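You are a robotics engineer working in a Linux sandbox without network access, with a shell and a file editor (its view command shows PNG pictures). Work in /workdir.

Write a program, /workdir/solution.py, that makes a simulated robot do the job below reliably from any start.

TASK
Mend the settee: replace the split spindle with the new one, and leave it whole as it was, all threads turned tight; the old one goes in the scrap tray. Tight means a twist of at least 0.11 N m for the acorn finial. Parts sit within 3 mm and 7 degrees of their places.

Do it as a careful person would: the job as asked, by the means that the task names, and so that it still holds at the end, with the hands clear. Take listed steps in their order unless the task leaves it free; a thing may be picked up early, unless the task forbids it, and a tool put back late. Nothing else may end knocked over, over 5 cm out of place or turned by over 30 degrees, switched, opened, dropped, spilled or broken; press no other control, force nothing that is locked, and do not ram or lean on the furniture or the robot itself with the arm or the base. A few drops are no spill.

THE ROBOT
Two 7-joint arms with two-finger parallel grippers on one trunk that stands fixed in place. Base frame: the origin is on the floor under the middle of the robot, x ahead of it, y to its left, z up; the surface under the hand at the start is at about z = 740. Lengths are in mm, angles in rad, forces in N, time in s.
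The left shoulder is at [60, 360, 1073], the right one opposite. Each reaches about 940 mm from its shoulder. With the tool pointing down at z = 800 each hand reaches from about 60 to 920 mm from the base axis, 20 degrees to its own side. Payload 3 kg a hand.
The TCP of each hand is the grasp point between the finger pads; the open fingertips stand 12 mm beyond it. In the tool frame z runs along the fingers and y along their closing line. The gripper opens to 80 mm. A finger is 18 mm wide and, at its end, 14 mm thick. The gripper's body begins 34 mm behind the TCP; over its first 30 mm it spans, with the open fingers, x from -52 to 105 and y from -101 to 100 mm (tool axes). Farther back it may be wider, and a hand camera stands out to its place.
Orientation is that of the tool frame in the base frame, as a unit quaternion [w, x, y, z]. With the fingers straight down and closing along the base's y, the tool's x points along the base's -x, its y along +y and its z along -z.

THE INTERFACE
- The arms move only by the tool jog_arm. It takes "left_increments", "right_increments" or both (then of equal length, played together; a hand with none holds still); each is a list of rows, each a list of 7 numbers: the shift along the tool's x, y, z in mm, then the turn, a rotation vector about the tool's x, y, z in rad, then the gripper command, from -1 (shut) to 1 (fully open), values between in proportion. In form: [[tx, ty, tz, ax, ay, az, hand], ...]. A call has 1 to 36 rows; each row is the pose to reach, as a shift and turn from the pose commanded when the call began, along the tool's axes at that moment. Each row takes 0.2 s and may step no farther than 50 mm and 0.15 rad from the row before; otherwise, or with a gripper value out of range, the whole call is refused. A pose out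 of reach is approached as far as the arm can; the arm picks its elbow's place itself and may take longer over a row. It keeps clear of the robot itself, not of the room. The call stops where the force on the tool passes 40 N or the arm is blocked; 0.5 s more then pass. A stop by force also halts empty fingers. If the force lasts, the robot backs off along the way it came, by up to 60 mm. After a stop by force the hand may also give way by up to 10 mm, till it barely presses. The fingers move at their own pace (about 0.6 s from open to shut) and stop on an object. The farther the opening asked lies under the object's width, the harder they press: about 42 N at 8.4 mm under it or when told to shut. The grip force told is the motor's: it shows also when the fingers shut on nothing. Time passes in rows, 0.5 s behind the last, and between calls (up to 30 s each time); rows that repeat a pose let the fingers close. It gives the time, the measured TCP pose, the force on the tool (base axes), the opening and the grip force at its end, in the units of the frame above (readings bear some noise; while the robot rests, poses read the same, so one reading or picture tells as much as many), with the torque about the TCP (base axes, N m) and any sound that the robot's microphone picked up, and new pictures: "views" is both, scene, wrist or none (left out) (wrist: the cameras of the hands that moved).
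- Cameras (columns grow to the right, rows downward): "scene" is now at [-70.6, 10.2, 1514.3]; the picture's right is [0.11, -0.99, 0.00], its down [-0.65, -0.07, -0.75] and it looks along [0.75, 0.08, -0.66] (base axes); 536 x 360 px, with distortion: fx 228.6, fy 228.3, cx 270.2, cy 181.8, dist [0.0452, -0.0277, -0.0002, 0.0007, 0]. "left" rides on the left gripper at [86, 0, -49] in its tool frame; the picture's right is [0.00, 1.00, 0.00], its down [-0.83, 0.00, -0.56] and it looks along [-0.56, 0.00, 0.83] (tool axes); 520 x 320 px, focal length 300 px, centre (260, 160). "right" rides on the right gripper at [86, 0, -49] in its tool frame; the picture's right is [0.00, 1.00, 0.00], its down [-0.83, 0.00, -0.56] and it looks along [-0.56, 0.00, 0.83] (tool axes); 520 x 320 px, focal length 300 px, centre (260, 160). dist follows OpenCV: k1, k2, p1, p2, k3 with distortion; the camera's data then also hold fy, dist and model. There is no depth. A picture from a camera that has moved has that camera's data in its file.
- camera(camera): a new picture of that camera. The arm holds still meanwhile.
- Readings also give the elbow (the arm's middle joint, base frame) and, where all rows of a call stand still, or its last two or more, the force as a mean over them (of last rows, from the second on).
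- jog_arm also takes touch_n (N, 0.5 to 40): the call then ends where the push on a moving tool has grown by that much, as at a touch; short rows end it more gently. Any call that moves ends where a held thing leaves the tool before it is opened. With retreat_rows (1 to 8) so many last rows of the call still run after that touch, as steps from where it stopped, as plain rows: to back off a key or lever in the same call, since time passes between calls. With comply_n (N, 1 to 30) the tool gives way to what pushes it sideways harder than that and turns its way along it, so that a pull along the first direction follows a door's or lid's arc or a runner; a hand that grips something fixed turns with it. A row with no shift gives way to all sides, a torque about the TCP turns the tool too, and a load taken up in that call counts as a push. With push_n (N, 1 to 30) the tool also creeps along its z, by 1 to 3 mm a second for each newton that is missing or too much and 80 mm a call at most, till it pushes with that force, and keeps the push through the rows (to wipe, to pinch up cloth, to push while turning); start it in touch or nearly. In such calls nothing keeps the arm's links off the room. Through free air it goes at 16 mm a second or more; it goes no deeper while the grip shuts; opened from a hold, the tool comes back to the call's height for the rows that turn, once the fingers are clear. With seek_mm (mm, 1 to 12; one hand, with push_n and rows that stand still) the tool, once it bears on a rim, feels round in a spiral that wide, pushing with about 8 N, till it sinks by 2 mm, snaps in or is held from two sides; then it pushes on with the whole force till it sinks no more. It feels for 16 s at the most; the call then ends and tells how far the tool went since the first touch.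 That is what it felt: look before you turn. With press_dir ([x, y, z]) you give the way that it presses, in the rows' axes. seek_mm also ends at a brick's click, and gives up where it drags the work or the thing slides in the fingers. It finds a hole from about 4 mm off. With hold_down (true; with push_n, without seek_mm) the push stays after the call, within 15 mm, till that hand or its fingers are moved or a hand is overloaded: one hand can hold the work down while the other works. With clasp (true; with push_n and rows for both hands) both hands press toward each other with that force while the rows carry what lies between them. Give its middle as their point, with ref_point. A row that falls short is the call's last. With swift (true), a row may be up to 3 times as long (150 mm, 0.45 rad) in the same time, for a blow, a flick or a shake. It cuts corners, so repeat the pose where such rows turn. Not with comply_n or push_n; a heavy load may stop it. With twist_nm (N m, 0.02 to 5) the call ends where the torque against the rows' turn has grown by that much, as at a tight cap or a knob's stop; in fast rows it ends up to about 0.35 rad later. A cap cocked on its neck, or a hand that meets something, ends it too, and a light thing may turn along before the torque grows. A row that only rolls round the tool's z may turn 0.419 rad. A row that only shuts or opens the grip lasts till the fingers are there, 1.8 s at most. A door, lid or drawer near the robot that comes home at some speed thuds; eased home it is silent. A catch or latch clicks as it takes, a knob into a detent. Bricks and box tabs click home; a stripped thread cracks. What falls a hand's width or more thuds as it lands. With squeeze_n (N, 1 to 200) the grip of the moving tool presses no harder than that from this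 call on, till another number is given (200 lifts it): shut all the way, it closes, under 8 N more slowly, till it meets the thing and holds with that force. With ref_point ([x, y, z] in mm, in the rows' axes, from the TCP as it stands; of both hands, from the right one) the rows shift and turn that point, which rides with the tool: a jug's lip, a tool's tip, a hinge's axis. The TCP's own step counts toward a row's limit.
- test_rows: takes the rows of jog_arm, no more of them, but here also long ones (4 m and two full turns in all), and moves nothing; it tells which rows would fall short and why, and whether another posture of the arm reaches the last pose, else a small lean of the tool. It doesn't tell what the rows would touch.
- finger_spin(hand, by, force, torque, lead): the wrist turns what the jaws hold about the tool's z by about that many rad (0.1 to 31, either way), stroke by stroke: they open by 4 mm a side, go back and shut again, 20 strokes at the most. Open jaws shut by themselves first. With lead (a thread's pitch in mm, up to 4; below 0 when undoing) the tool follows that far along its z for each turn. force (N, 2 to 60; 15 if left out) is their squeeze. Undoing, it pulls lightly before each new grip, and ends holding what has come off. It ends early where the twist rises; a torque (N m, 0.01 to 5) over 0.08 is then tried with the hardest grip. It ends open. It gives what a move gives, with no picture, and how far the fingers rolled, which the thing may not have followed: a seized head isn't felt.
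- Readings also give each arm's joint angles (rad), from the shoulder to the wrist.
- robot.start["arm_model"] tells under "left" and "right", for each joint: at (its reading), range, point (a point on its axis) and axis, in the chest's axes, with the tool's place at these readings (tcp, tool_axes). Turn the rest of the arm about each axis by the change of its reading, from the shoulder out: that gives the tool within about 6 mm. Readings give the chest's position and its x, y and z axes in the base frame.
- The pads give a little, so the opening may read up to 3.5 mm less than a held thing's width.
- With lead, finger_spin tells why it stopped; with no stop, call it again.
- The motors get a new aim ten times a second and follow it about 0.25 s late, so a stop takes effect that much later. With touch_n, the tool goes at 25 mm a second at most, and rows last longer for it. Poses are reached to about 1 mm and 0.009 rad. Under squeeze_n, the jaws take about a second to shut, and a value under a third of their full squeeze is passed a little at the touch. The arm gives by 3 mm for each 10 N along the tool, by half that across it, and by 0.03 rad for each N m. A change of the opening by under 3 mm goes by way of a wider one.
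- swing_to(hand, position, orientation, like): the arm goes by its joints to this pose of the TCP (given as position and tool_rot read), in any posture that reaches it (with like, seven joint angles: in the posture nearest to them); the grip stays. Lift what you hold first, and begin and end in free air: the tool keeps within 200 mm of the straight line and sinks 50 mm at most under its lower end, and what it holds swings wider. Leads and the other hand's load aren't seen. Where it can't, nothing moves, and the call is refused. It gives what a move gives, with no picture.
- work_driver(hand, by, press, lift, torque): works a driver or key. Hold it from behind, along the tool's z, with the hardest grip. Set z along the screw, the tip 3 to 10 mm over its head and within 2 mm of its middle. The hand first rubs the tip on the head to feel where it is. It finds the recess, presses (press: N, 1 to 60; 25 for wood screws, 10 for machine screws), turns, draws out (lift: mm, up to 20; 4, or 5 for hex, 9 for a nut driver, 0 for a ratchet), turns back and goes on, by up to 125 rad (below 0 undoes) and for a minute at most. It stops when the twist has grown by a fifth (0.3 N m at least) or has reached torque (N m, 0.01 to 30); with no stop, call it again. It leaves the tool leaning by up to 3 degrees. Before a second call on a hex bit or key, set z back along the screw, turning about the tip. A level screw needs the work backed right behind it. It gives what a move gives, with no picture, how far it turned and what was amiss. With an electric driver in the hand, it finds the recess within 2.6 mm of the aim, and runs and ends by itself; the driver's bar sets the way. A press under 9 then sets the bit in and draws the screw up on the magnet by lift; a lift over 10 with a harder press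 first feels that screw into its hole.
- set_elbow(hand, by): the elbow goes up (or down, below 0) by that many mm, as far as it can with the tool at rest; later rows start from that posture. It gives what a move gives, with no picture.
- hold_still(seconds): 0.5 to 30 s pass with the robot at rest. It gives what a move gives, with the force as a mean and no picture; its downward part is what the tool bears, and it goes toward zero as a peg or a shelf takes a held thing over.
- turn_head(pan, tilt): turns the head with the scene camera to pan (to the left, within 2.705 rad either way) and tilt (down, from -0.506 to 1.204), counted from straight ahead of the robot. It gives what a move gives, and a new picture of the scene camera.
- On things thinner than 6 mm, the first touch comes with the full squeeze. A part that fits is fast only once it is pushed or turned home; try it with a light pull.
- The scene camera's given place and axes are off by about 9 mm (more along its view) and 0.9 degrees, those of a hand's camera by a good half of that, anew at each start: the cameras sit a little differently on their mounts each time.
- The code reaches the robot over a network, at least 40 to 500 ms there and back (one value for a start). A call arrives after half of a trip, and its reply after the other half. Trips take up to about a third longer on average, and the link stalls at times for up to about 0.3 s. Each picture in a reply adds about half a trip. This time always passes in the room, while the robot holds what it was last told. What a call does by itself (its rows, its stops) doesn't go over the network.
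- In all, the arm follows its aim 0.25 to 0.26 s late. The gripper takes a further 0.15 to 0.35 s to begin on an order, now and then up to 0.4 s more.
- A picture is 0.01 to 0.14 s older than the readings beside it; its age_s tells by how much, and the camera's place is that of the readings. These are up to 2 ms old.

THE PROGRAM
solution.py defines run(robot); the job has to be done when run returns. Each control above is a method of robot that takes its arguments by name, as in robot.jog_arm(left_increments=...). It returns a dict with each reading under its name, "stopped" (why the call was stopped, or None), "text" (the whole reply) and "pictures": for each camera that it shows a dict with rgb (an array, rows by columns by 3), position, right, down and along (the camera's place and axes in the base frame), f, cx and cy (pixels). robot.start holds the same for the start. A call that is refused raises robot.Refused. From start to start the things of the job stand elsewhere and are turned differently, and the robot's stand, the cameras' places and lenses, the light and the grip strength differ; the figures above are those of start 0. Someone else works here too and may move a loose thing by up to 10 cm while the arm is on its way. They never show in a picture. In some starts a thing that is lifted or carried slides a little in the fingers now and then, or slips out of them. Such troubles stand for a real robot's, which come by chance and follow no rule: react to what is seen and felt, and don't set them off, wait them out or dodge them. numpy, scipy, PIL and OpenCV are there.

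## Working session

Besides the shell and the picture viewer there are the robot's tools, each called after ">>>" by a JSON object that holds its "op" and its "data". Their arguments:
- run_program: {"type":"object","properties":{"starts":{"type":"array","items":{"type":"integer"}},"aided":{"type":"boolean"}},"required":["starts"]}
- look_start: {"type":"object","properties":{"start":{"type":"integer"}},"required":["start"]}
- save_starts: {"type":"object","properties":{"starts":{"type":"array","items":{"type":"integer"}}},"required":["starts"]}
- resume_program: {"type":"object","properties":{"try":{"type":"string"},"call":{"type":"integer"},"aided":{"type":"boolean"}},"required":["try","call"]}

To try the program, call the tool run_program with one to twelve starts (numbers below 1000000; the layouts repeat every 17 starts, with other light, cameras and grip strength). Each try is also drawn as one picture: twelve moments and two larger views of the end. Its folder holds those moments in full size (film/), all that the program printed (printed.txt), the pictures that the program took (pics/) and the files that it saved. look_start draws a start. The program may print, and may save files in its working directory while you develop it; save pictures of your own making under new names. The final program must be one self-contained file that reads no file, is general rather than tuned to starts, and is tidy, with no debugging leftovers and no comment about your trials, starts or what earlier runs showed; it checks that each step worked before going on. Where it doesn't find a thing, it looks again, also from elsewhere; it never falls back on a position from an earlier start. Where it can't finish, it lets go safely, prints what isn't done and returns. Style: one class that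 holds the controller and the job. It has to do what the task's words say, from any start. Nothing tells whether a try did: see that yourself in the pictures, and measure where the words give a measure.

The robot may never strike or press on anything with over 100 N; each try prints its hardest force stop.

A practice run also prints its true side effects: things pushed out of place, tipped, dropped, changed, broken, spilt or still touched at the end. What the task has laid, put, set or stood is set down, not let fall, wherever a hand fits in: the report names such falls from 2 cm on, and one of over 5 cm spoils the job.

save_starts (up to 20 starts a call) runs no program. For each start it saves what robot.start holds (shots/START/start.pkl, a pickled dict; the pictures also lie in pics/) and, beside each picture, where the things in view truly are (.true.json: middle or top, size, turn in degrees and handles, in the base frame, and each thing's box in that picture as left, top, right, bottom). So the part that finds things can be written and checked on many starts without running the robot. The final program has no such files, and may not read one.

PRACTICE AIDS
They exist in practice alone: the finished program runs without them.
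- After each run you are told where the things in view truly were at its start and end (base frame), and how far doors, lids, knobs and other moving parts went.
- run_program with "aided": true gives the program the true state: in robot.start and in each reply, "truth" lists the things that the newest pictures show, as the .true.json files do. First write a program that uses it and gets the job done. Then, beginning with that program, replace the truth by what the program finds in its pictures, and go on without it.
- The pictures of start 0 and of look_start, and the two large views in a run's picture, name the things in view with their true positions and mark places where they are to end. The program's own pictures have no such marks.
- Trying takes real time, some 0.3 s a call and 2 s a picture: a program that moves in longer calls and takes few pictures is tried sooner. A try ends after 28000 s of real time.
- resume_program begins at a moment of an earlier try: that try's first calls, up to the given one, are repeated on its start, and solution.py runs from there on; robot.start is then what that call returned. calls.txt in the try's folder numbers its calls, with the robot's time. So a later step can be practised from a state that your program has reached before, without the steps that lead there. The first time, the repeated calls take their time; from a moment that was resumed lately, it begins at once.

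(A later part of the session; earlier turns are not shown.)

```bash
cd /workdir && wc -l src/*.py && cat src/a_head.py src/f_control.py
```

```text
   20 src/a_head.py
  101 src/b_geom.py
  106 src/c_model.py
  254 src/d_vision.py
  103 src/e_arm.py
  349 src/f_control.py
  180 src/g_find.py
  365 src/h_handle.py
  277 src/i_steps.py
 1755 total
"""Mend the settee: swap its split arm spindle for the new one.

One finial is eased and the other taken off.  That frees the arm rest to be lifted off the
split spindle and swung aside on its post, with the bobbin and the crest rail left in place.
The spindles are swapped, and the same steps are then taken backwards.

Parts are located by fitting a 3-D model of them to the colour edges in the hand cameras'
pictures; the same fit calibrates those cameras.  Lengths are in mm and angles in rad.
"""
from collections import Counter, namedtuple
from functools import lru_cache, partial
from itertools import chain, compress, product

import cv2
import numpy as np
from numpy.linalg import inv, norm
from scipy import ndimage
from scipy.sparse.csgraph import dijkstra
from scipy.spatial.transform import Rotation

# ---------------------------------------------------------------------------- the job

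TABLE = 740.0
HOMES = {hand: tool_at((400, -500 * sign, 1160), 0.85 * sign) for hand, sign in SIDES.items()}
HOVER = 60          # the hand waits this far from a grasp while it takes its last look
CLUTTER = 40        # the height allowed for things on the table that are not in the model
BERTH = 28          # the room kept around everything while travelling
REACH = 775         # from the shoulder, with the fingers straight down over a finial
WOUND = 2.55        # the wrist rolls this far to either side in a stroke
TIGHT = 0.135       # N m, with a margin over the twist that the finials need
ATTEMPTS = 6        # at each step
SWUNG = 0.9         # the arm rest stands aside by this angle
BYPASS = np.array([(*(corner * (SEAT_HALF + margin)), height)       # ways round the settee
                   for corner in lattice([-1, 0, 1], [-1, 0, 1]) if corner.any()
                   for margin, height in ((60, 285), (90, 205), (150, 145))])

# Spreads: how far a thing may be from where it is thought to be (shifts, then turns).
SLID = (6, 6, 0, 0, 0, 0.04)
RISEN = (0, 0, 3, 0, 0, 0)
HINGED = (0.5, 0.5, 2, 0.05, 0.02, 0.1)
MOUNT = (4, 4, 4, 0.01, 0.01, 0.01)


class Mender:
    """The controller of both arms, a model of the things on the table, and the job."""

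    def __init__(self, robot):
        self.robot, self.now = robot, robot.start
        self.arms = robot.start["arm_model"]
        self.aims = {hand: self.tool(hand) for hand in HANDS}
        self.grips = {hand: 1.0 for hand in HANDS}
        self.hand = "right"         # the one that is at work
        self.holder = None          # the other one, while it holds the settee down
        self.table = TABLE
        self.poses = {f"{camera} camera": np.eye(4) for camera in ("scene", *HANDS)}
        self.parents = {}           # for each known thing: "settee", a hand, or None for the table
        self.sign = 0               # the side of the split spindle
        self.arm_rest = self.bobbin = self.finial = self.far_finial = self.socket = None
        self.first_place = None     # where the settee belongs
        self.failures = 0           # of the step under way; each makes the choices more varied
        self.chance = np.random.default_rng(0)
        self.sheet = []             # the instruction sheet behind the work, as an obstacle

    # ------------------------------------------------------------------------ moving

    def call(self, control, **arguments):
        self.now = getattr(self.robot, control)(**arguments)
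        return self.now["stopped"]

    def tool(self, hand):
        w, x, y, z = self.now[f"{hand}_tool_rot"]
        return frame(self.now[f"{hand}_position"], Rotation.from_quat([x, y, z, w]).as_matrix())

    def opening(self, hand):
        return self.now[f"{hand}_opening"]

    def chest(self):
        return frame(self.now["chest position"], np.transpose(self.now["chest axes"]))

    def from_shoulder(self, hand, point):
        return point - apply(self.chest(), self.arms[hand]["point"][0])

    def solve(self, hand, poses):
        return inverse(self.arms[hand], inv(self.chest()) @ np.reshape(poses, (-1, 4, 4)))

    def play(self, rows, **options):
        """Run rows of the working hand; False if they were stopped or fell short."""
        hand = self.hand
        stopped = self.call("jog_arm", **{f"{hand}_increments": np.array(rows).tolist()}, **options)
        arrived = not stopped and "out of reach" not in self.now["text"]
        self.aims[hand] = self.aims[hand] @ nudge(rows[-1][:6]) if arrived else self.tool(hand)
        self.grips[hand] = rows[-1][6]
        return arrived

    def glide(self, *poses, step=30, **options):
        """Move the tool in straight lines through the poses; False if it was stopped."""
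        path = [self.aims[self.hand]]
        for pose in poses:
            start, move = path[-1], change(path[-1], pose)
            count = int(max(norm(move[:3]), norm(move[3:]) * 250) / step) + 1
            path += [start @ nudge(move * k / count) for k in range(1, count + 1)]
        return all(self.play([[*change(self.aims[self.hand], pose), self.grips[self.hand]]
                              for pose in path[first:first + 36]], **options)
                   for first in range(1, len(path), 36))

    def settle(self, pose):
        """Move to a pose, and work off what the arm falls short by."""
        for _ in range(4):
            if not self.glide(pose, step=15):
                raise RuntimeError("the hand was stopped on its way")
            error = change(pose, self.tool(self.hand))
            if norm(error[:3]) < 0.6 and norm(error[3:]) < 0.006:
                return
            self.aims[self.hand] = pose @ nudge(0.6 * error)

    def grip(self, opening):
        self.play([[0, 0, 0, 0, 0, 0, opening / 40 - 1]])

    def wrist(self):
        """How far the wrist is rolled about the tool's z, from the middle of its range."""
        model = self.arms[self.hand]
        sense = np.sign(np.dot(model["axis"][6], model["tool_axes"][2]))
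        return sense * (self.now[f"{self.hand}_joint angles"][6] - np.mean(model["range"][6]))

    def roll(self, angle, lead=PITCH, **options):
        """Turn the shut fingers clockwise, following a thread; False if that was stopped."""
        return self.play(rolls(angle, lead, -1), **options)

    def regrip(self, wrist):
        """Loosen the fingers round a finial, wind the wrist to an angle, and shut them again."""
        rows = [[0, 0, 0, 0, 0, 0, 0]] + rolls(wrist - self.wrist(), 0, 0)
        if not self.play(rows + [[*rows[-1][:6], -1]]) or not 23 < self.opening(self.hand) < 30:
            raise RuntimeError("the fingers did not close on the finial")

    def room(self, hand, q, balls, obstacles):
        """The tool poses at some joint angles, and the gap of each ball of the hand and forearm."""
        points, axes, tools = forward(self.arms[hand], q)
        forearm = np.hstack([np.linspace(points[:, 3], points[:, 5], 5, axis=1),
                             points[:, 5:6] + axes[:, 5:6] * [[-78], [78]]])
        forearm, tools = apply(self.chest(), forearm), self.chest() @ tools
        centres = balls[:, :3] @ tools[:, :3, :3].transpose(0, 2, 1) + tools[:, None, :3, 3]
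        return tools, gaps(np.hstack([centres, forearm]), np.append(balls[:, 3], [65] * 4 + [56, 52, 52]), obstacles)

    def rate(self, hand, options, opening, costs, without=(), clutter=0, least=1.5, switch=0.2):
        """The costs of options, each a run of tool poses; infinite where the hand can't follow."""
        options = np.array(options)
        count, length = options.shape[:2]
        q, ease = self.solve(hand, options)
        ease = ease.reshape(count, length).min(1)
        smooth = (np.abs(np.diff(q.reshape(count, length, 7), axis=1)) < 1.3).all((1, 2))
        able = (ease > 0.12) & smooth
        effort = np.full(count, np.inf)
        if able.any():
            gap = self.room(hand, q[np.repeat(able, length)], hand_balls(opening),
                            self.obstacles(hand, without, clutter))[1].reshape(able.sum(), -1)
            tight = (np.clip(1 - gap / (least + 20), 0, 1) ** 3).sum(1) / length
            strain = np.clip(1 - ease[able] / 0.6, 0, 1) ** 2
            effort[able] = np.where(gap.min(1) > least, tight + 3 * strain, np.inf)
        across = np.maximum(SIDES[hand] * options[:, -1, 1, 3] - 100, 0) / 150
        return (costs + effort + across + switch * (hand != self.hand)
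                + 0.4 * self.failures * self.chance.random(count))

    def choose(self, options, opening, costs=0.0, hands=None, **limits):
        """Put the hand to work that has the cheapest option, and give that option's number."""
        hands = hands or self.free_hands()
        totals = np.array([self.rate(hand, options, opening, costs, **limits) for hand in hands])
        if not np.isfinite(totals).any():
            raise RuntimeError("no hand can get there")
        which, number = np.unravel_index(totals.argmin(), totals.shape)
        self.use(hands[which])
        return number

    def waypoints(self, goal):
        """The tool's pose, a goal, and poses that the journey between them may pass through."""
        ends, settee = [self.tool(self.hand), goal], self.poses.get("settee", np.eye(4))
        poses = ends + [tool_at((480, -150 * SIDES[self.hand], 1170), 0)]
        for end in ends:
            level = np.array([end[:3, 3] - settee[:3, 3], -self.from_shoulder(self.hand, end[:3, 3])])
            poses += [frame(distance * way) @ end for distance in (50, 130, 250)
                      for way in (UP, -end[:3, 2], *unit(unit(level * (1, 1, 0)) + UP))]
        if not self.held():
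            return poses + [HOMES[self.hand]]
        return poses + [frame(place, end[:3, :3]) for end in ends for place in apply(settee, BYPASS)]

    def carry_costs(self, starts, ends):
        """The risk in carrying a part between places: far, high and over the settee are worse."""
        way = apply(inv(self.where("settee")), np.linspace(starts, ends, 20))
        over = (np.abs(way[..., :2]) < SEAT_HALF + 28).all(-1)
        return norm(ends - starts, axis=-1) / 200 * (way[..., 2] / 150 + 8 * over).mean(0)

    def route(self, goal):
        """Joint angles and tool poses to swing through, clear of everything, up to a goal."""
        hand, poses = self.hand, np.array(self.waypoints(goal))
        held = [piece._replace(pose=inv(poses[0]) @ piece.pose) for piece in self.pieces(self.held())]
        balls = np.vstack([hand_balls(self.opening(hand)), balls_of(held)])
        obstacles = self.obstacles(hand, self.held(), CLUTTER)
        q, ease = self.solve(hand, poses)
        if ease[1] < 0:
            raise RuntimeError("the place is out of reach")
        q[0] = self.now[f"{hand}_joint angles"]
        margins = self.room(hand, q, balls, obstacles)[1].min(1) - 2
        usable = (np.arange(len(q)) < 2) | ((ease > 0.1) & (margins > margins[:2].min().clip(max=BERTH)))
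        poses, q, needs = poses[usable], q[usable], np.minimum(margins[usable], BERTH)
        needs[2:] = BERTH

        @lru_cache(None)
        def leg(a, b):
            way = np.linspace(q[a], q[b], int(np.abs(q[a] - q[b]).max() / 0.05) + 8)
            tools, gap = self.room(hand, way, balls, obstacles)
            return tools[:, :3, 3], gap.min(1)

        def passable(widening, berth, a, b):
            path, gap = leg(a, b)
            need = np.minimum(needs[a] + widening * norm(path - path[0], axis=1),
                              needs[b] + widening * norm(path - path[-1], axis=1))
            bulge = norm(path - np.linspace(path[0], path[-1], len(path)), axis=1).max()
            return ((gap >= np.minimum(need, berth)).all() and bulge < 180
                    and path[:, 2].min() > path[[0, -1], 2].min() - 35)

        places = poses[:, :3, 3]
        costs = norm(q[:, None] - q, axis=2) + norm(places[:, None] - places, axis=2) / 200 + 1
        if held:
            costs += self.carry_costs(places[:, None], places)
        for widening, berth in ((0.08, BERTH), (0.025, BERTH), (0, BERTH), (0, BERTH / 2)):
            way = cheapest_way(costs, partial(passable, widening, berth))
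            if way:
                return [(q[k], poses[k]) for k in way[1:]]
        raise RuntimeError("there is no free way for the arm")

    def go(self, goal):
        """Travel to a pose in free air."""
        if (np.abs(change(self.tool(self.hand), goal)) < (1, 1, 1, 0.01, 0.01, 0.01)).all():
            return
        for q, pose in self.route(goal):
            x, y, z, w = Rotation.from_matrix(pose[:3, :3]).as_quat().tolist()
            stopped = self.call("swing_to", hand=self.hand, position=pose[:3, 3].tolist(),
                                orientation=[w, x, y, z], like=q.tolist())
            self.aims[self.hand] = self.tool(self.hand)
            if stopped:
                raise RuntimeError(stopped)

    def free_hands(self):
        return [self.hand] if self.holder or self.held() else HANDS

    def use(self, hand):
        """Change over to a hand, if the other one is free to go home."""
        if hand != self.hand and hand in self.free_hands():
            self.go(HOMES[self.hand])
            self.hand = hand

    # ------------------------------------------------------------------------ the model

    def base_of(self, parent, poses):
        return self.tool(parent) if parent in HANDS else poses.get(parent, np.eye(4))

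    def where(self, name, poses=None):
        poses = poses or self.poses
        return self.base_of(self.parents[name], poses) @ poses[name]

    def note(self, name, pose, parent=None):
        """Record a thing's pose (base frame), and what it moves with."""
        self.poses[name], self.parents[name] = inv(self.base_of(parent, self.poses)) @ pose, parent

    def held(self):
        return [name for name, parent in self.parents.items() if parent == self.hand]

    def fitted(self):
        return ["settee"] + [name for name, parent in self.parents.items() if parent == "settee"]

    def pieces(self, names, poses=None):
        places = {name: self.where(name, poses) for name in names}
        return [Piece(name, shape, paint, place @ offset) for name, place in places.items()
                for shape, paint, offset in PARTS[name]]

    def others(self, names, poses=None):
        return self.pieces([name for name in self.parents if name not in names], poses)

    def obstacles(self, hand, without=(), clutter=0):
        """The known things, the table, the trunk, the other hand and the unknown room around."""
        wide, tall = (-3000, 3000), (0, self.table + 255)
        blocks = [TRUNK, plank(wide, wide, (0, self.table + clutter) if self.parents else tall)]
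        if self.parents:
            corners = vertices(self.others([]))
            low, high = corners.min(0), corners.max(0)
            blocks.append(plank((high[0] + (160 if self.sheet else 75), 3000), wide, tall))
            for margin, heights in ((200, (0, self.table + 110)), (400, tall)):
                blocks += [plank(wide, (high[1] + margin, 3000), heights),
                           plank(wide, (-3000, low[1] - margin), heights)]
        other = self.tool(other_hand(hand)) if hand == self.hand else HOMES[self.hand]
        return (self.others(without) + self.sheet + hand_pieces(other)
                + [Piece("room", block, HIDDEN, np.eye(4)) for block in blocks])

    # ------------------------------------------------------------------------ looking

    def picture(self, camera=None):
        camera = camera or self.hand
        picture, blinds = self.robot.camera(camera=camera)["pictures"][camera], []
        if camera in HANDS:
            half = self.opening(camera) / 2
            blinds = [Piece("finger", plank((-12, 12), (side * (half - 2), side * (half + 32)), (-45, 14)),
                            HIDDEN, self.tool(camera)) for side in (-1, 1)]
        if self.holder:
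            blinds += hand_pieces(self.tool(other_hand(camera)))
        return make_view(f"{camera} camera", picture, blinds)

    def look(self, target, distance, heading, dip):
        """A picture of a point, from as near to the wished viewpoint as the hand gets."""
        tweaks = lattice([0, 0.3, 0.7], [0, -0.4, 0.4, -0.9, 0.9, -1.5, 1.5], [0, -0.2, -0.55, 0.25, 0.55])
        poses = [viewpoint(target, distance * (1 + far), heading + aside, np.clip(dip + down, 0.15, 1.5))
                 for far, aside, down in tweaks]
        eyes = np.array([apply(pose, CAMERA_AT) for pose in poses])
        hidden = first_hits(eyes, target - eyes, self.others(self.held()))[1] < 0.8
        costs = np.abs(tweaks) @ (2, 1, 2) + 1.5 * hidden
        self.go(poses[self.choose([[pose] for pose in poses], self.opening(self.hand), costs,
                                  without=self.held(), clutter=CLUTTER, least=BERTH, switch=20)])
        view = self.picture()
        return view._replace(blinds=view.blinds + [piece._replace(paint=HIDDEN)
                                                   for piece in self.pieces(self.held())])

    def look_around(self, target, distance, *angles):
        """Pictures from (heading, dip) pairs, the headings counted from the arm's own bearing."""
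        bearing = heading_of(self.from_shoulder(self.hand, target))
        return [self.look(target, distance, bearing + aside, dip) for aside, dip in angles]

    def mounted(self, views, poses=None):
        return [view._replace(pose=view.pose @ (poses or self.poses)[view.camera]) for view in views]

    def refit(self, views, spreads, reaches=(14, 7, 4, 2)):
        """Correct the poses of things, or the mounts of cameras, by some views."""
        table = np.array(list(spreads.values()), float)
        absent = [name for name in self.held() if name not in spreads]

        def corrected(x):
            moves, poses = np.zeros_like(table), dict(self.poses)
            moves[table > 0] = x
            for name, move in zip(spreads, moves):
                T = poses[name]
                poses[name] = (T @ nudge(move) if self.parents.get(name) == "settee"
                               else frame(T[:3, 3] + move[:3], turn(*move[3:]) @ T[:3, :3]))
            return poses

        def build(x):
            poses = corrected(x)
            return self.others(absent, poses), self.mounted(views, poses)

        fit = fit_model(build, table[table > 0], reaches)
        self.poses = corrected(fit.x)
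        return fit

    def search(self, views, marks, places, turns, without, count=1):
        return peaks(self.mounted(views), marks, places, turns,
                     self.others([*without, *self.held()]), count)

    def table_places(self, step):
        places = lattice(np.arange(260, 940, step), np.arange(-520, 520, step), [self.table])
        return places[gaps(places, 0, self.sheet) > 0]

    def overviews(self):
        """Fresh pictures of the whole table, of its parts from other places, and under the settee."""
        for hand in sorted(HANDS, key=lambda hand: hand != self.hand):
            self.use(hand)
            self.go(HOMES[self.hand])
        yield [self.picture(camera) for camera in ("scene", *HANDS)]
        for x, y in ((700, 0), (600, -250), (600, 250), (420, 0)):
            self.use("left" if y > 0 else "right")
            yield self.look_around(np.array([x, y, self.table]), 480, (-0.5, 1.1), (0.5, 1.3))
        if self.parents:
            yield [self.look_at_settee((0, 0, 15), 330, aside, 0.35) for aside in (-0.6, 0.6, 1.3)]
```

```bash
cd /workdir && cat src/h_handle.py
```

```text
    def review(self):
        """Look the settee over, and bring the places of its movable parts up to date."""
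        views = [self.look_at_settee((30 * self.sign, 0, 130), 340, 0.2 * self.sign, 0.85)]
        if not self.follow_settee(views):
            views = self.look_around(self.where("settee")[:3, 3], 520, (-0.4, 1.0), (0.4, 1.3))
            if not self.follow_settee(views):
                raise RuntimeError("the settee is not to be found")
        views.append(self.look_at_settee((105 * self.sign, -10, 160), 220, 0.8 * self.sign, 0.45))
        play = {"settee": SLID, "crest rail": (0, 0, 3, 0, 0.03, 0), self.bobbin: RISEN,
                self.arm_rest: HINGED, self.finial: RISEN, self.far_finial: RISEN,
                "new spindle": (0.5, 0.5, 3, 0.02, 0.02, 0)}
        fit = self.refit(views, {name: play[name] for name in play if name in self.fitted()})
        if match(fit, "settee", "crest rail") < 0.6:
            raise RuntimeError("the settee has moved")
        return fit

    def astray(self, name, point=(0, 0, 0)):
        """How far a point of a fitted part is from its proper place, in the settee's axes."""
        seat = SEATS.get(name, self.socket)
        return apply(self.poses[name], point) - apply(seat, point)

    # ------------------------------------------------------------------------ handling

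    def pick_grasp(self, name, poses, opening, costs=0.0, onward=None, hands=None):
        """Choose a hand and one of some tool poses on a thing; gives that in its frame, or None.

        onward(grasp) gives the tool poses that would put it where it is to go, and their costs.
        """
        runs = [[backed(pose, distance) for distance in (HOVER, 30, 0)] for pose in poses]
        grasps, later, totals = inv(self.where(name)) @ np.array(poses), {}, {}
        for hand in hands or self.free_hands():
            rates = self.rate(hand, runs, opening, costs, [name])
            for k in np.flatnonzero(np.isfinite(rates)):
                kind = hand, tuple(grasps[k, 2, :3].round(2))
                if onward and kind not in later:
                    goals, fees = onward(right_way_up(name, grasps[k]))
                    later[kind] = self.rate(hand, descents(goals), opening, fees, [name], least=3).min()
                totals[hand, k] = rates[k] + later.get(kind, 0)
        if min(totals.values(), default=np.inf) == np.inf:
            return None
        hand, k = min(totals, key=totals.get)
        self.use(hand)
        return grasps[k]

    def reach_for(self, name, grasp, opening):
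        """Bring the open fingers round a thing, with a last look at it on the way."""
        if grasp is None:
            raise RuntimeError(f"no hand can get at the {name}")
        self.grip(opening)
        self.go(backed(self.where(name) @ grasp, HOVER))
        mover = self.parents[name] or name
        spreads = {mover: SLID} if mover == "settee" or self.lies(name) else {name: (6, 6, 0, 0, 0, 0)}
        if name == self.arm_rest:
            spreads[name] = HINGED
        fit = self.refit([self.picture()], spreads)
        if match(fit, mover) < 0.55 or fit.found[name] < 0.35 * fit.expected[name] - 2:
            raise RuntimeError(f"the {name} is not where it was")
        pose = self.where(name) @ grasp
        self.settle(backed(pose, 35))
        if not self.glide(pose, touch_n=5):
            raise RuntimeError(f"the fingers met something on their way to the {name}")

    def take(self, name, *widths):
        """Shut the fingers on a thing, which should hold them apart by one of its widths."""
        self.grip(0)
        if not min(widths) - 4.5 < self.opening(self.hand) < max(widths) + 2:
            raise RuntimeError(f"the fingers did not close on the {name}")
        self.note(name, self.where(name), self.hand)
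        self.poses[name] = inv(right_way_up(name, self.grasp_on(name)))

    def pick_up(self, name, onward, leans=(0.3, 0.45, 0.6, 0.15), hands=None, makeshift=False):
        """Lift a loose part, in a grasp that suits what comes next; False if there is none.

        A makeshift grasp may take a lying part askew, or a standing one high up.
        """
        place, widths = self.where(name), np.ptp(body_of(name), axis=0)[:3 if makeshift else 1]
        if self.lies(name):
            points, leans = [self.foot_of(name) + 17.5 * UP], (-0.85, -0.7, -0.4, 0, 0.25, 0.45)
            headings = heading_of(place[:3, 2]) + COMPASS[::2 if makeshift else 8]
        else:
            heights = (9, 13) if makeshift else [6 * ("spindle" in name)]
            points, headings = apply(place, np.outer(heights, UP)), COMPASS
        poses = [tool_at(point, *way) for point in points for way in lattice(headings, leans)]
        costs = np.tile(0.15 * np.arange(len(leans)), len(points) * len(headings))
        opening = min(widths.max() + 14, 80)
        grasp = self.pick_grasp(name, poses, opening, costs, onward, hands)
        if grasp is not None:
            self.reach_for(name, grasp, opening)
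            self.take(name, *widths, *[15] * makeshift)
            self.carry(raised(self.aims[self.hand], HOVER + 20))
        return grasp is not None

    def fetch(self, name, onward, **options):
        """Pick up a loose part; as long as it rests badly for what comes next, move it first."""
        for _ in range(6):
            if self.pick_up(name, onward, **options):
                return
            self.move_aside(name)
        raise RuntimeError(f"there is no good grasp on the {name}")

    def move_aside(self, name):
        """Take a loose part to a free spot; if the settee is in the way, move that off it meanwhile."""
        def room(settee):
            return norm(np.maximum(np.abs(apply(inv(settee), self.foot_of(name))[:2]) - SEAT_HALF, 0))

        spots, place = self.free_spots(name), self.where("settee")
        onward = partial(self.restings, name, spots[::4])
        while not (self.pick_up(name, onward) or self.pick_up(name, onward, makeshift=True)):
            needed = max(room(self.where("settee")) + 45, 70)
            if needed > 170 or self.foot_of(name)[2] > self.table + 50:
                raise RuntimeError(f"no hand can get at the {name}")
            self.shift_settee(lambda settee: room(settee) > needed, name)
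            self.find(name)
        self.set_down(name, spots)
        self.return_settee(place)

    def carry(self, *poses, **options):
        """Glide with a thing in the fingers, and make sure that it is still there."""
        arrived = self.glide(*poses, **options)
        self.check_hold()
        return arrived

    def check_hold(self):
        if self.opening(self.hand) < 9:
            raise RuntimeError(f"the {self.held()[0]} slipped out of the fingers")

    def let_go(self, name, opening, parent=None):
        self.note(name, self.where(name), parent)
        self.grip(opening)
        self.glide(backed(self.aims[self.hand], HOVER))

    def grasp_on(self, name):
        return inv(self.poses[name])

    def see_in_hand(self, name, spreads=None):
        """Measure how the held thing sits in the fingers, and with it what else is asked for."""
        self.check_hold()
        self.poses[name][1, 3] = 0
        view = self.picture()
        return view, self.refit([view], {name: (2, 0.3, 2, 0, 0.03, 0), **(spreads or {})})

    def restings(self, name, spots, grasp):
        """Tool poses, and costs, that set a part on a spot: as upright as may be, and easy to retake."""
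        leans = np.arange(-17, 10) * 0.05
        rests = np.array(FINIAL_TILTS if "finial" in name else [np.pi / 2])
        tilts = np.arccos(np.clip([tool_at(UP, 0, lean)[2, :3] @ grasp[2, :3] for lean in leans], -1, 1))
        off = np.abs(tilts[:, None] - rests)
        costs = (4 * rests + off + 20 * (off > 0.33)).min(1)
        best = costs.argmin()
        poses = touchdowns(name, grasp, lattice(COMPASS[::2], [leans[best]]))
        retakes = [tool_at(18 * UP, heading_of(pose[:3, :3] @ grasp[2, :3]), -0.85) if tilts[best] > 0.8
                   else tool_at(20 * UP, heading) for pose, heading in zip(poses, COMPASS[::2])]
        runs = [[frame(spot) @ backed(pose, distance) for distance in (HOVER, 0)]
                for spot in spots for pose in retakes]
        later = np.minimum(self.rate(self.hands_for(self.finial)[0], runs, 42, 0.0, [name]), 5)
        return ([frame(spot) @ pose for spot in spots for pose in poses],
                costs[best] + later + 0.003 * np.arange(len(runs)))

    def set_down(self, name, spots):
        """Set the held part on one of some spots of the table, and see how it has come to rest."""
        poses, costs = self.restings(name, spots, self.grasp_on(name))
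        opening = min(self.opening(self.hand) + 15, 80)
        pose = poses[self.choose(descents(poses), opening, costs, without=[name], least=3)]
        self.go(raised(pose, HOVER))
        if not self.carry(raised(pose, 12), touch_n=3):
            raise RuntimeError("something is in the way on the table")
        if self.carry(raised(pose, -8), step=2, touch_n=2.5):
            raise RuntimeError("the table was not felt")
        self.let_go(name, opening)
        if not self.examine(name, self.where(name)):
            self.find(name)

    def seatings(self, name, grasp):
        """Tool poses, and costs, that hold a part at its seat; a finial has to be in line."""
        place = apply(self.where("settee"), SEATS.get(name, self.socket)[:3, 3])
        asides = np.arange(28) * np.pi / 14
        askew = "finial" in name and grasp[2, 2] > -0.99
        return ([upright_over(grasp, place, self.facing() + aside) for aside in asides],
                np.inf if askew else 0.3 * (1 - np.cos(asides)))

    def layings(self, name, grasp):
        """Tool poses, and costs, that lay a part in the tray, flat enough to settle without a fall."""
        poses = touchdowns(name, grasp, lattice(COMPASS, np.arange(-5, 3) * 0.15))
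        steep = np.abs(poses[:, 2, :3] @ grasp[2, :3])
        return (frame(apply(self.where("scrap tray"), 4.5 * UP)) @ poses,
                np.where(steep < 0.62, 2 * steep, np.inf))

    def aim_at(self, name, height):
        """Hold a part upright over its seat on the settee, by sight; gives the pose that seats it."""
        def seating():
            return self.seatings(name, self.grasp_on(name))[0][number]

        poses, costs = self.seatings(name, self.grasp_on(name))
        number = self.choose(descents(poses), self.opening(self.hand) + 15, costs, without=[name])
        self.go(raised(seating(), HOVER))
        for up in (HOVER, height):
            self.settle(raised(seating(), up))
            _, fit = self.see_in_hand(name, {"settee": SLID})
            if match(fit, "settee", "crest rail") < 0.55:
                raise RuntimeError("the settee is not where it was")
        return seating()

    def feel_in(self, pose, depth):
        """Lower the held thing to a pose; where it meets the rim of its hole, try all round."""
        for offset in ((0, 0, 0), *ring(2.5, count=6)[[0, 2, 4, 1, 3, 5]]):
            aim = frame(offset) @ pose
            self.settle(raised(aim, depth + 3))
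            self.carry(raised(aim, -6), step=2, touch_n=13)
            if self.tool(self.hand)[2, 3] < pose[2, 3] + 3:
                return
            self.carry(raised(self.aims[self.hand], 5))
        raise RuntimeError("it did not go into its hole")

    def move_settee(self, goals):
        """Lift the settee a little by its crest rail, and shift it to the first goal within reach."""
        rail = self.where("crest rail")
        options = list(product(np.array(goals) @ inv(self.where("settee")),
                               [tool_at((0, 0, 4), *way) for way in lattice([0, np.pi], [-0.3, -0.45])]))
        runs = [[backed(rail @ grasp, HOVER), rail @ grasp, move @ rail @ grasp] for move, grasp in options]
        move, grasp = options[self.choose(runs, 44, np.arange(len(runs)) // 4, without=self.fitted())]
        self.reach_for("crest rail", grasp, 44)
        self.grip(0)
        if not 17 < self.opening(self.hand) < 24:
            raise RuntimeError("the fingers did not close on the crest rail")
        start, tool = self.aims[self.hand], self.tool(self.hand)
        self.glide(raised(start, 5), raised(move @ start, 5), move @ start, step=4)
        place = self.tool(self.hand) @ inv(tool) @ self.where("settee")
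        self.note("settee", frame((*place[:2, 3], self.table), turn(z=heading_of(place[:3, 0]))))
        self.grip(44)
        self.glide(backed(self.aims[self.hand], HOVER))
        self.review()

    def return_settee(self, place):
        off = change(place, self.where("settee"))
        if norm(off[:2]) > 25 or abs(off[5]) > 0.25:
            self.move_settee([place])

    def shift_settee(self, suits, over=None):
        """Move the settee to the nearest free place that suits; it may pass over one thing."""
        def cost(goal):
            blocked = (np.abs(apply(inv(goal), clutter)[:, :2]) < SEAT_HALF + 12).all(1).any()
            return norm(apply(goal, corners) - apply(place, corners)) + 1000 * blocked

        place = self.where("settee")
        views = self.mounted(self.look_around(place[:3, 3], 480, (-0.4, 1.2), (0.4, 1.35)))
        places = places_around(place[:3, 3], 300, 10)
        clutter = places[sweep(views, CLUTTER_MARKS, places, [np.eye(3)], self.others([]))[0] > 0.5]
        corners = lattice([-125, -60, 0, 60, 125], [-56, 0, 56], [10, 70])
        goals = sorted((frame(place[:3, 3] + (x, y, 0), turn(z=a) @ place[:3, :3]) for x, y, a in
                        lattice(range(-160, 121, 4), range(-160, 161, 8), np.arange(-3, 4) * 0.05)), key=cost)
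        around = self.others([*self.fitted(), over]) + self.sheet
        free = gaps(np.array([apply(goal, corners) for goal in goals]), 0, around).min(1) > 15
        goals = [goal for goal in compress(goals, free) if suits(goal)]
        if not goals:
            raise RuntimeError("there is no room to move the settee")
        self.move_settee(goals[:1000:40])

    def hands_for(self, finial):
        """The hand on a finial's side of the table, and the other one."""
        across = self.where("settee")[1, 0] * SEATS[finial][0, 3]
        return HANDS if across > 0 else HANDS[::-1]

    def hold_settee(self, finial):
        """Keep the settee from turning along with a finial: the idle hand clasps the other one."""
        worker, self.holder = self.hands_for(finial)
        name = self.far_finial if finial == self.finial else self.finial
        place, post = (apply(self.where("settee"), SEATS[end][:3, 3]) for end in (name, finial))
        ways = lattice([0, -0.25, 0.25], [0.45, 0.3, 0.15])
        poses = [tool_at(self.where(name)[:3, 3], heading_of(post - place) + aside, lean)
                 for aside, lean in ways]
        apart = hand_gaps(poses, 48, [Piece("hand", HAND_SWEEP, HIDDEN, tool_at(post, 0))])
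        self.hand = self.holder
        self.reach_for(name, self.pick_grasp(name, poses, 48, np.where(apart > 30, -apart / 30, np.inf)), 48)
        self.grip(31)
        self.hand = worker

    def release_settee(self):
        if self.holder:
            self.hand = self.holder
            self.grip(48)
            self.glide(backed(self.aims[self.hand], HOVER + 30), touch_n=15)
            self.go(HOMES[self.hand])
            self.hand, self.holder = other_hand(self.hand), None

    def reach_for_finial(self, name):
        poses = [tool_at(self.where(name)[:3, 3], heading) for heading in COMPASS]
        self.reach_for(name, self.pick_grasp(name, poses, 48, hands=self.hands_for(name)[:1]), 48)

    def comes_away(self):
        """Whether a light pull lifts the finial that is in the fingers; if not, they go back."""
        start = self.aims[self.hand]
        if self.glide(raised(start, 6), step=2, touch_n=2):
            return True
        self.glide(start)
        return False

    def centre_on(self, name):
        """Note that turning a finial has drawn its post under the hand."""
        drift = self.tool(self.hand)[:3, 3] - apply(self.where("settee"), SEATS[name][:3, 3])
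        self.note("settee", frame(drift * (1, 1, 0)) @ self.where("settee"))
        self.note(name, self.where("settee") @ raised(SEATS[name], drift[2]), "settee")

    def leave_finial(self, name):
        """Draw back from a finial that was turned, and see how high it stands on its post."""
        self.centre_on(name)
        self.grip(48)
        self.release_settee()
        self.glide(backed(self.aims[self.hand], HOVER))
        view = self.look_at_settee(SEATS[name][:3, 3] * (0.7, 1, 0.75), 270, 0, 0.65)
        if not (self.follow_settee([view]) and match(self.refit([view], {name: RISEN}), name) > 0.5):
            raise RuntimeError(f"the {name} is not seen on its post")
        return self.astray(name)[2]

    def turn_tight(self, name):
        """Run a finial down its thread in quick strokes, then turn it slowly till it is tight."""
        self.hold_settee(name)
        for _ in range(14):
            if self.wrist() > WOUND - 0.5 or self.grips[self.hand] > -1:
                self.regrip(-WOUND)
            if self.roll(WOUND - self.wrist(), twist_nm=0.07):
                continue
            if self.wrist() > WOUND - 0.4:
                self.regrip(WOUND - 1.5)
            twists = []
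            while len(twists) < 2 or (len(twists) < 8 and np.mean(twists[-2:]) > 0.05):
                self.roll(0.065)
                twists.append(self.now[f"{self.hand}_ft_torque"][2])
                if len(twists) > 3 and np.mean(twists[-3:]) > TIGHT:
                    if self.leave_finial(name) > 1.5:
                        raise RuntimeError("it is tight but not screwed home")
                    return
        raise RuntimeError("it does not get tight")

    def arm_rest_at(self, swing, lift=None, tilt=None):
        """A pose of the arm rest on its post; by default, one that passes over the spindle's tip."""
        lift = np.interp(swing, (0.6, 0.8), (10.5, 4)) if lift is None else lift
        tilt = np.interp(swing, (0.6, 0.8), (0.044, 0)) if tilt is None else tilt
        return self.where("settee") @ raised(SEATS[self.arm_rest], lift) @ frame(
            R=turn(z=self.sign * swing) @ turn(x=-tilt))

    def swing(self):
        return self.sign * heading_of(self.poses[self.arm_rest][:3, 0])

    def swing_arm_rest(self, goal):
        """Take the arm rest, lift it and swing it round its post; gives the grasp on it."""
        def path():
            return [self.arm_rest_at(first, tilt=0), *map(self.arm_rest_at, np.linspace(first, goal, 10))]

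        first = self.swing()
        spindles = [name for name in self.fitted() if "spindle" in name]
        grasps = [tool_at((0, -out, 7 + 2 * lean), np.pi / 2, lean) for out, lean in
                  ((72, 0.2), (76, 0.1), (70, 0.3), (79, 0), (70, 0.42), (62, 0.42), (60, 0.55))]
        poses = self.where(self.arm_rest) @ np.array(grasps)
        costs = np.where(hand_gaps(poses, 44, self.pieces(spindles)) > 1, 0.1 * np.arange(7), np.inf)
        runs = [[backed(pose, HOVER), *(np.array(path()) @ grasp)] for pose, grasp in zip(poses, grasps)]
        grasp = grasps[self.choose(runs, 44, costs, without=[self.arm_rest, *spindles])]
        self.reach_for(self.arm_rest, grasp, 44)
        self.settle(self.where(self.arm_rest) @ grasp)
        self.take(self.arm_rest, 26)
        if not self.carry(*[pose @ grasp for pose in path()], step=7, touch_n=9):
            raise RuntimeError("the arm rest is stuck")
        self.poses[self.bobbin] = raised(SEATS[self.bobbin], 10.5 * (goal == 0))
        self.poses["crest rail"] = raised(SEATS["crest rail"], 5) @ frame(R=turn(y=-0.04 * self.sign))
        return grasp
```

```bash
cd /workdir && cat src/i_steps.py
```

```text
    # ------------------------------------------------------------------------ the steps

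    def bring_near(self):
        """If a finial is out of reach from above, shift the settee by as little as will do."""
        def farthest(place):
            return max(norm(self.from_shoulder(self.hands_for(name)[0], apply(place, SEATS[name][:3, 3]))[:2])
                       for name in (self.finial, self.far_finial))

        if farthest(self.where("settee")) > REACH:
            self.shift_settee(lambda place: farthest(place) < REACH - 15)
        if farthest(self.where("settee")) > REACH:
            raise RuntimeError("a finial is still out of reach")

    def ease_far_finial(self):
        """A little play at this end lets the crest rail tilt."""
        self.bring_near()
        self.reach_for_finial(self.far_finial)
        self.hold_settee(self.far_finial)
        for _ in range(1 if self.astray(self.far_finial)[2] > 0.7 else 2):
            self.regrip(WOUND)
            self.roll(-2 * WOUND)
        if self.leave_finial(self.far_finial) < 1.2:
            raise RuntimeError("it did not come loose")

    def unscrew(self, name):
        """Undo a finial stroke by stroke, till a light pull brings it away."""
        self.reach_for_finial(name)
        self.hold_settee(name)
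        rise = self.astray(name)[2]
        while rise < 12:
            self.regrip(WOUND)
            self.roll(-2 * WOUND)
            rise += PITCH * WOUND / np.pi
            if rise > 6.5 and self.comes_away():
                self.centre_on(name)
                self.note(name, self.where(name), self.hand)
                self.release_settee()
                self.carry(raised(self.aims[self.hand], 30))
                return
        raise RuntimeError(f"the {name} does not come off")

    def take_finial_off(self):
        name = self.finial
        if self.parents[name] is None:
            self.find(name)
            if self.foot_of(name)[2] > self.table + 50 or self.in_tray(name):
                self.move_aside(name)
        elif self.held():
            self.set_down(name, self.free_spots(name))
        else:
            self.bring_near()
            spots = self.free_spots(name)
            self.unscrew(name)
            self.set_down(name, spots)

    def swing_arm_rest_out(self):
        self.review()
        if self.swing() < SWUNG - 0.15:
            grasp = self.swing_arm_rest(SWUNG)
            self.carry(self.arm_rest_at(SWUNG, 0) @ grasp, step=2, touch_n=4)
            self.let_go(self.arm_rest, 44, "settee")
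            if match(self.review(), self.arm_rest) < 0.5 or self.swing() < SWUNG - 0.15:
                raise RuntimeError("it does not stand aside")

    def scrap_split_spindle(self):
        name = "split spindle"
        if self.failures:
            self.find("scrap tray")
        if self.parents[name] == "settee":
            poses = [tool_at(apply(self.where(name), 6 * UP), self.facing() + aside, lean)
                     for aside, lean in lattice(np.arange(-4, 5) * 0.25, [0.45, 0.6, 0.3])]
            costs = np.tile([0, 0.1, 0.4], 9)
            self.reach_for(name, self.pick_grasp(name, poses, 36, costs, partial(self.layings, name)), 36)
            self.take(name, 19)
            if not self.carry(raised(self.aims[self.hand], 16), touch_n=5):
                raise RuntimeError("it does not come out")
            self.carry(raised(self.aims[self.hand], 44))
        elif not self.held():
            self.find(name)
            if not self.in_tray(name):
                self.fetch(name, partial(self.layings, name))
        if self.held():
            self.lay_in_tray(name)
            if not (self.examine(name, self.where(name)) and self.in_tray(name)):
                raise RuntimeError("it is not seen in the tray")

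    def in_tray(self, name):
        return (np.abs(change(self.where("scrap tray"), self.where(name))[:2]) < (58, 43)).all()

    def lay_in_tray(self, name):
        poses, costs = self.layings(name, self.grasp_on(name))
        opening = min(self.opening(self.hand) + 15, 80)
        pose = poses[self.choose(descents(poses), opening, costs, without=[name], least=3)]
        self.go(raised(pose, HOVER + 40))
        view, tray = self.see_in_hand(name)[0], self.where("scrap tray")
        if not self.follow_tray([view]):
            raise RuntimeError("the tray is not where it was")
        pose = frame((self.where("scrap tray") - tray)[:3, 3]) @ pose
        self.carry(raised(pose, 35))
        self.carry(raised(pose, -4), touch_n=2)
        if self.tool(self.hand)[2, 3] > pose[2, 3] + 10:
            raise RuntimeError("something is in the way at the tray")
        self.note(name, self.where(name))
        self.grip(opening)
        self.glide(raised(self.aims[self.hand], HOVER + 20))

    def fit_new_spindle(self):
        name = "new spindle"
        if self.held() and self.failures > 2:
            self.set_down(name, self.free_spots(name))
        elif self.parents[name] is None and self.failures:
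            self.find(name)
        if self.parents[name] is None:
            self.fetch(name, partial(self.seatings, name))
        if self.held():
            self.feel_in(self.aim_at(name, TENON + 10), TENON)
            self.let_go(name, 36, "settee")
            self.poses[name] = self.socket.copy()
        if match(self.review(), name) < 0.4 or self.astray(name)[2] > 2.5:
            raise RuntimeError("it does not stand in the seat")

    def swing_arm_rest_home(self):
        if self.parents["new spindle"] != "settee":
            self.swing_arm_rest_out()
            self.fit_new_spindle()
        grasp = self.swing_arm_rest(0)
        self.see_in_hand(self.arm_rest, {"settee": SLID, "new spindle": (0.5, 0.5, 0, 0.02, 0.02, 0)})
        grasp = inv(self.poses[self.arm_rest])
        self.settle(self.arm_rest_at(0) @ grasp)
        self.carry(self.arm_rest_at(0, tilt=0) @ grasp, self.arm_rest_at(0, -2, 0) @ grasp, step=2, touch_n=6)
        self.let_go(self.arm_rest, 44, "settee")
        self.poses[self.bobbin] = SEATS[self.bobbin].copy()
        self.review()
        if norm(self.astray(self.arm_rest, (0, -80, 0))) > 2.5:
            raise RuntimeError("it does not sit on the spindle")

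    def press_rail_down(self):
        end = np.array([105 * self.sign, 0, 0])
        if self.astray("crest rail", end)[2] > 1.2:
            poses = [self.where("crest rail") @ tool_at((78 * self.sign, 0, 27), heading, lean)
                     for heading in (0, np.pi) for lean in (0, -0.2, 0.2)]
            grasp = self.pick_grasp("crest rail", poses, 0, 0.5 * np.array([0, 1, 1, 0, 1, 1]))
            self.reach_for("crest rail", grasp, 0)
            above = self.aims[self.hand]
            self.glide(raised(above, -20), step=3, touch_n=10)
            self.glide(raised(above, 45))
            self.poses["crest rail"] = SEATS["crest rail"].copy()
            self.grip(48)
            self.review()
            if self.astray("crest rail", end)[2] > 2:
                raise RuntimeError("it stays up")

    def put_finial_on(self):
        name = self.finial
        if self.held():
            self.set_down(name, self.free_spots(name))
        elif self.parents[name] is None and self.failures:
            self.find(name)
        if self.parents[name] is None:
            self.bring_near()
            self.fetch(name, partial(self.seatings, name), leans=[0], hands=self.hands_for(name)[:1])
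        elif self.failures % 2:
            self.reach_for_finial(name)
        else:
            self.unscrew(name)
        if self.held():
            self.set_on_post(name)
        self.turn_tight(name)

    def set_on_post(self, name):
        """Lower the held finial onto its post, and start it on its thread with one full stroke."""
        taken = self.poses[name].copy()
        self.aim_at(name, 22)
        slid = change(taken, self.poses[name])
        if norm(slid[:3]) > 4.5 or norm(slid[3:]) > 0.07:
            raise RuntimeError("it has slid in the fingers")
        self.poses[name] = frame(taken[:3, 3] * (1, 0, 1), taken[:3, :3])
        self.roll(-WOUND - self.wrist(), 0)
        pose = upright_over(self.grasp_on(name), apply(self.where("settee"), SEATS[name][:3, 3]),
                            heading_of(self.aims[self.hand][:3, 1]) - np.pi / 2)
        self.settle(raised(pose, 12))
        if self.carry(pose, step=2, touch_n=4):
            raise RuntimeError("the post was not felt")
        self.roll(WOUND - self.wrist())
        if self.comes_away():
            raise RuntimeError("its thread did not catch")
        self.note(name, self.where(name), "settee")

    def tighten_far_finial(self):
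        self.review()
        self.bring_near()
        self.reach_for_finial(self.far_finial)
        self.turn_tight(self.far_finial)

    def put_settee_back(self):
        self.return_settee(self.first_place)

    def inspect(self):
        fit = self.review()
        for name in (self.finial, self.far_finial, "crest rail", self.bobbin, self.arm_rest, "new spindle"):
            if (self.parents[name] != "settee" or fit.found[name] < 0.3 * fit.expected[name]
                    or norm(self.astray(name, body_of(name).mean(0))) > 3):
                raise RuntimeError(f"the {name} is not in its place")

    def stand_down(self):
        """Set down whatever is still held, and take the hand clear."""
        for name in self.held():
            self.set_down(name, self.free_spots(name))
        self.go(HOMES[self.hand])

    # ------------------------------------------------------------------------ the whole job

    def withdraw(self):
        """Draw the hand back from whatever it was at; a loose part that it holds comes along."""
        self.release_settee()
        for name in self.held():
            if name == self.arm_rest:
                self.note(name, self.where(name), "settee")
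            elif self.opening(self.hand) < 9:
                self.give_up_for_lost(name)
        if self.held():
            self.glide(raised(self.aims[self.hand], HOVER), touch_n=8)
        else:
            self.grip(min(max(self.opening(self.hand) + 16, 36), 48))
            self.glide(backed(self.aims[self.hand], HOVER), touch_n=8)

    def give_up_for_lost(self, name):
        """Note that a part has fallen, to somewhere about below its last place."""
        self.note(name, frame((*self.where(name)[:2, 3], self.table), turn(y=np.pi / 2)))

    def take_stock(self):
        """Look the settee over, and see whether a part has come off it."""
        fit = self.review()
        for name in (self.finial, "split spindle", "new spindle"):
            if name in self.fitted() and fit.found[name] < 0.2 * fit.expected[name] - 3:
                self.give_up_for_lost(name)

    def attempt(self, text, step):
        """Carry out a step, with fresh looks and other choices after any trouble."""
        for self.failures in range(ATTEMPTS):
            try:
                if self.failures:
                    self.withdraw()
                if self.failures and step not in (self.survey, self.withdraw, self.stand_down):
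                    self.take_stock()
                step()
                return True
            except (RuntimeError, self.robot.Refused) as trouble:
                print(f"Trying to {text}: {trouble}")
        return False

    def mend(self):
        steps = self.steps()
        while steps and self.attempt(*steps[0]):
            del steps[0]
        if steps:
            self.attempt("let go", self.withdraw)
        self.attempt("take the hands clear", self.stand_down)
        print("Not done: " + "; ".join(text for text, _ in steps) if steps else "The settee is mended.")

    def steps(self):
        return [("find the parts", self.survey),
                ("ease the far finial", self.ease_far_finial),
                ("take the near finial off", self.take_finial_off),
                ("swing the arm rest aside", self.swing_arm_rest_out),
                ("put the split spindle in the scrap tray", self.scrap_split_spindle),
                ("fit the new spindle", self.fit_new_spindle),
                ("put the arm rest back", self.swing_arm_rest_home),
                ("press the crest rail down", self.press_rail_down),
                ("screw the near finial on", self.put_finial_on),
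                ("tighten the far finial", self.tighten_far_finial),
                ("put the settee back", self.put_settee_back),
                ("check the settee", self.inspect)]


def run(robot):
    Mender(robot).mend()
```

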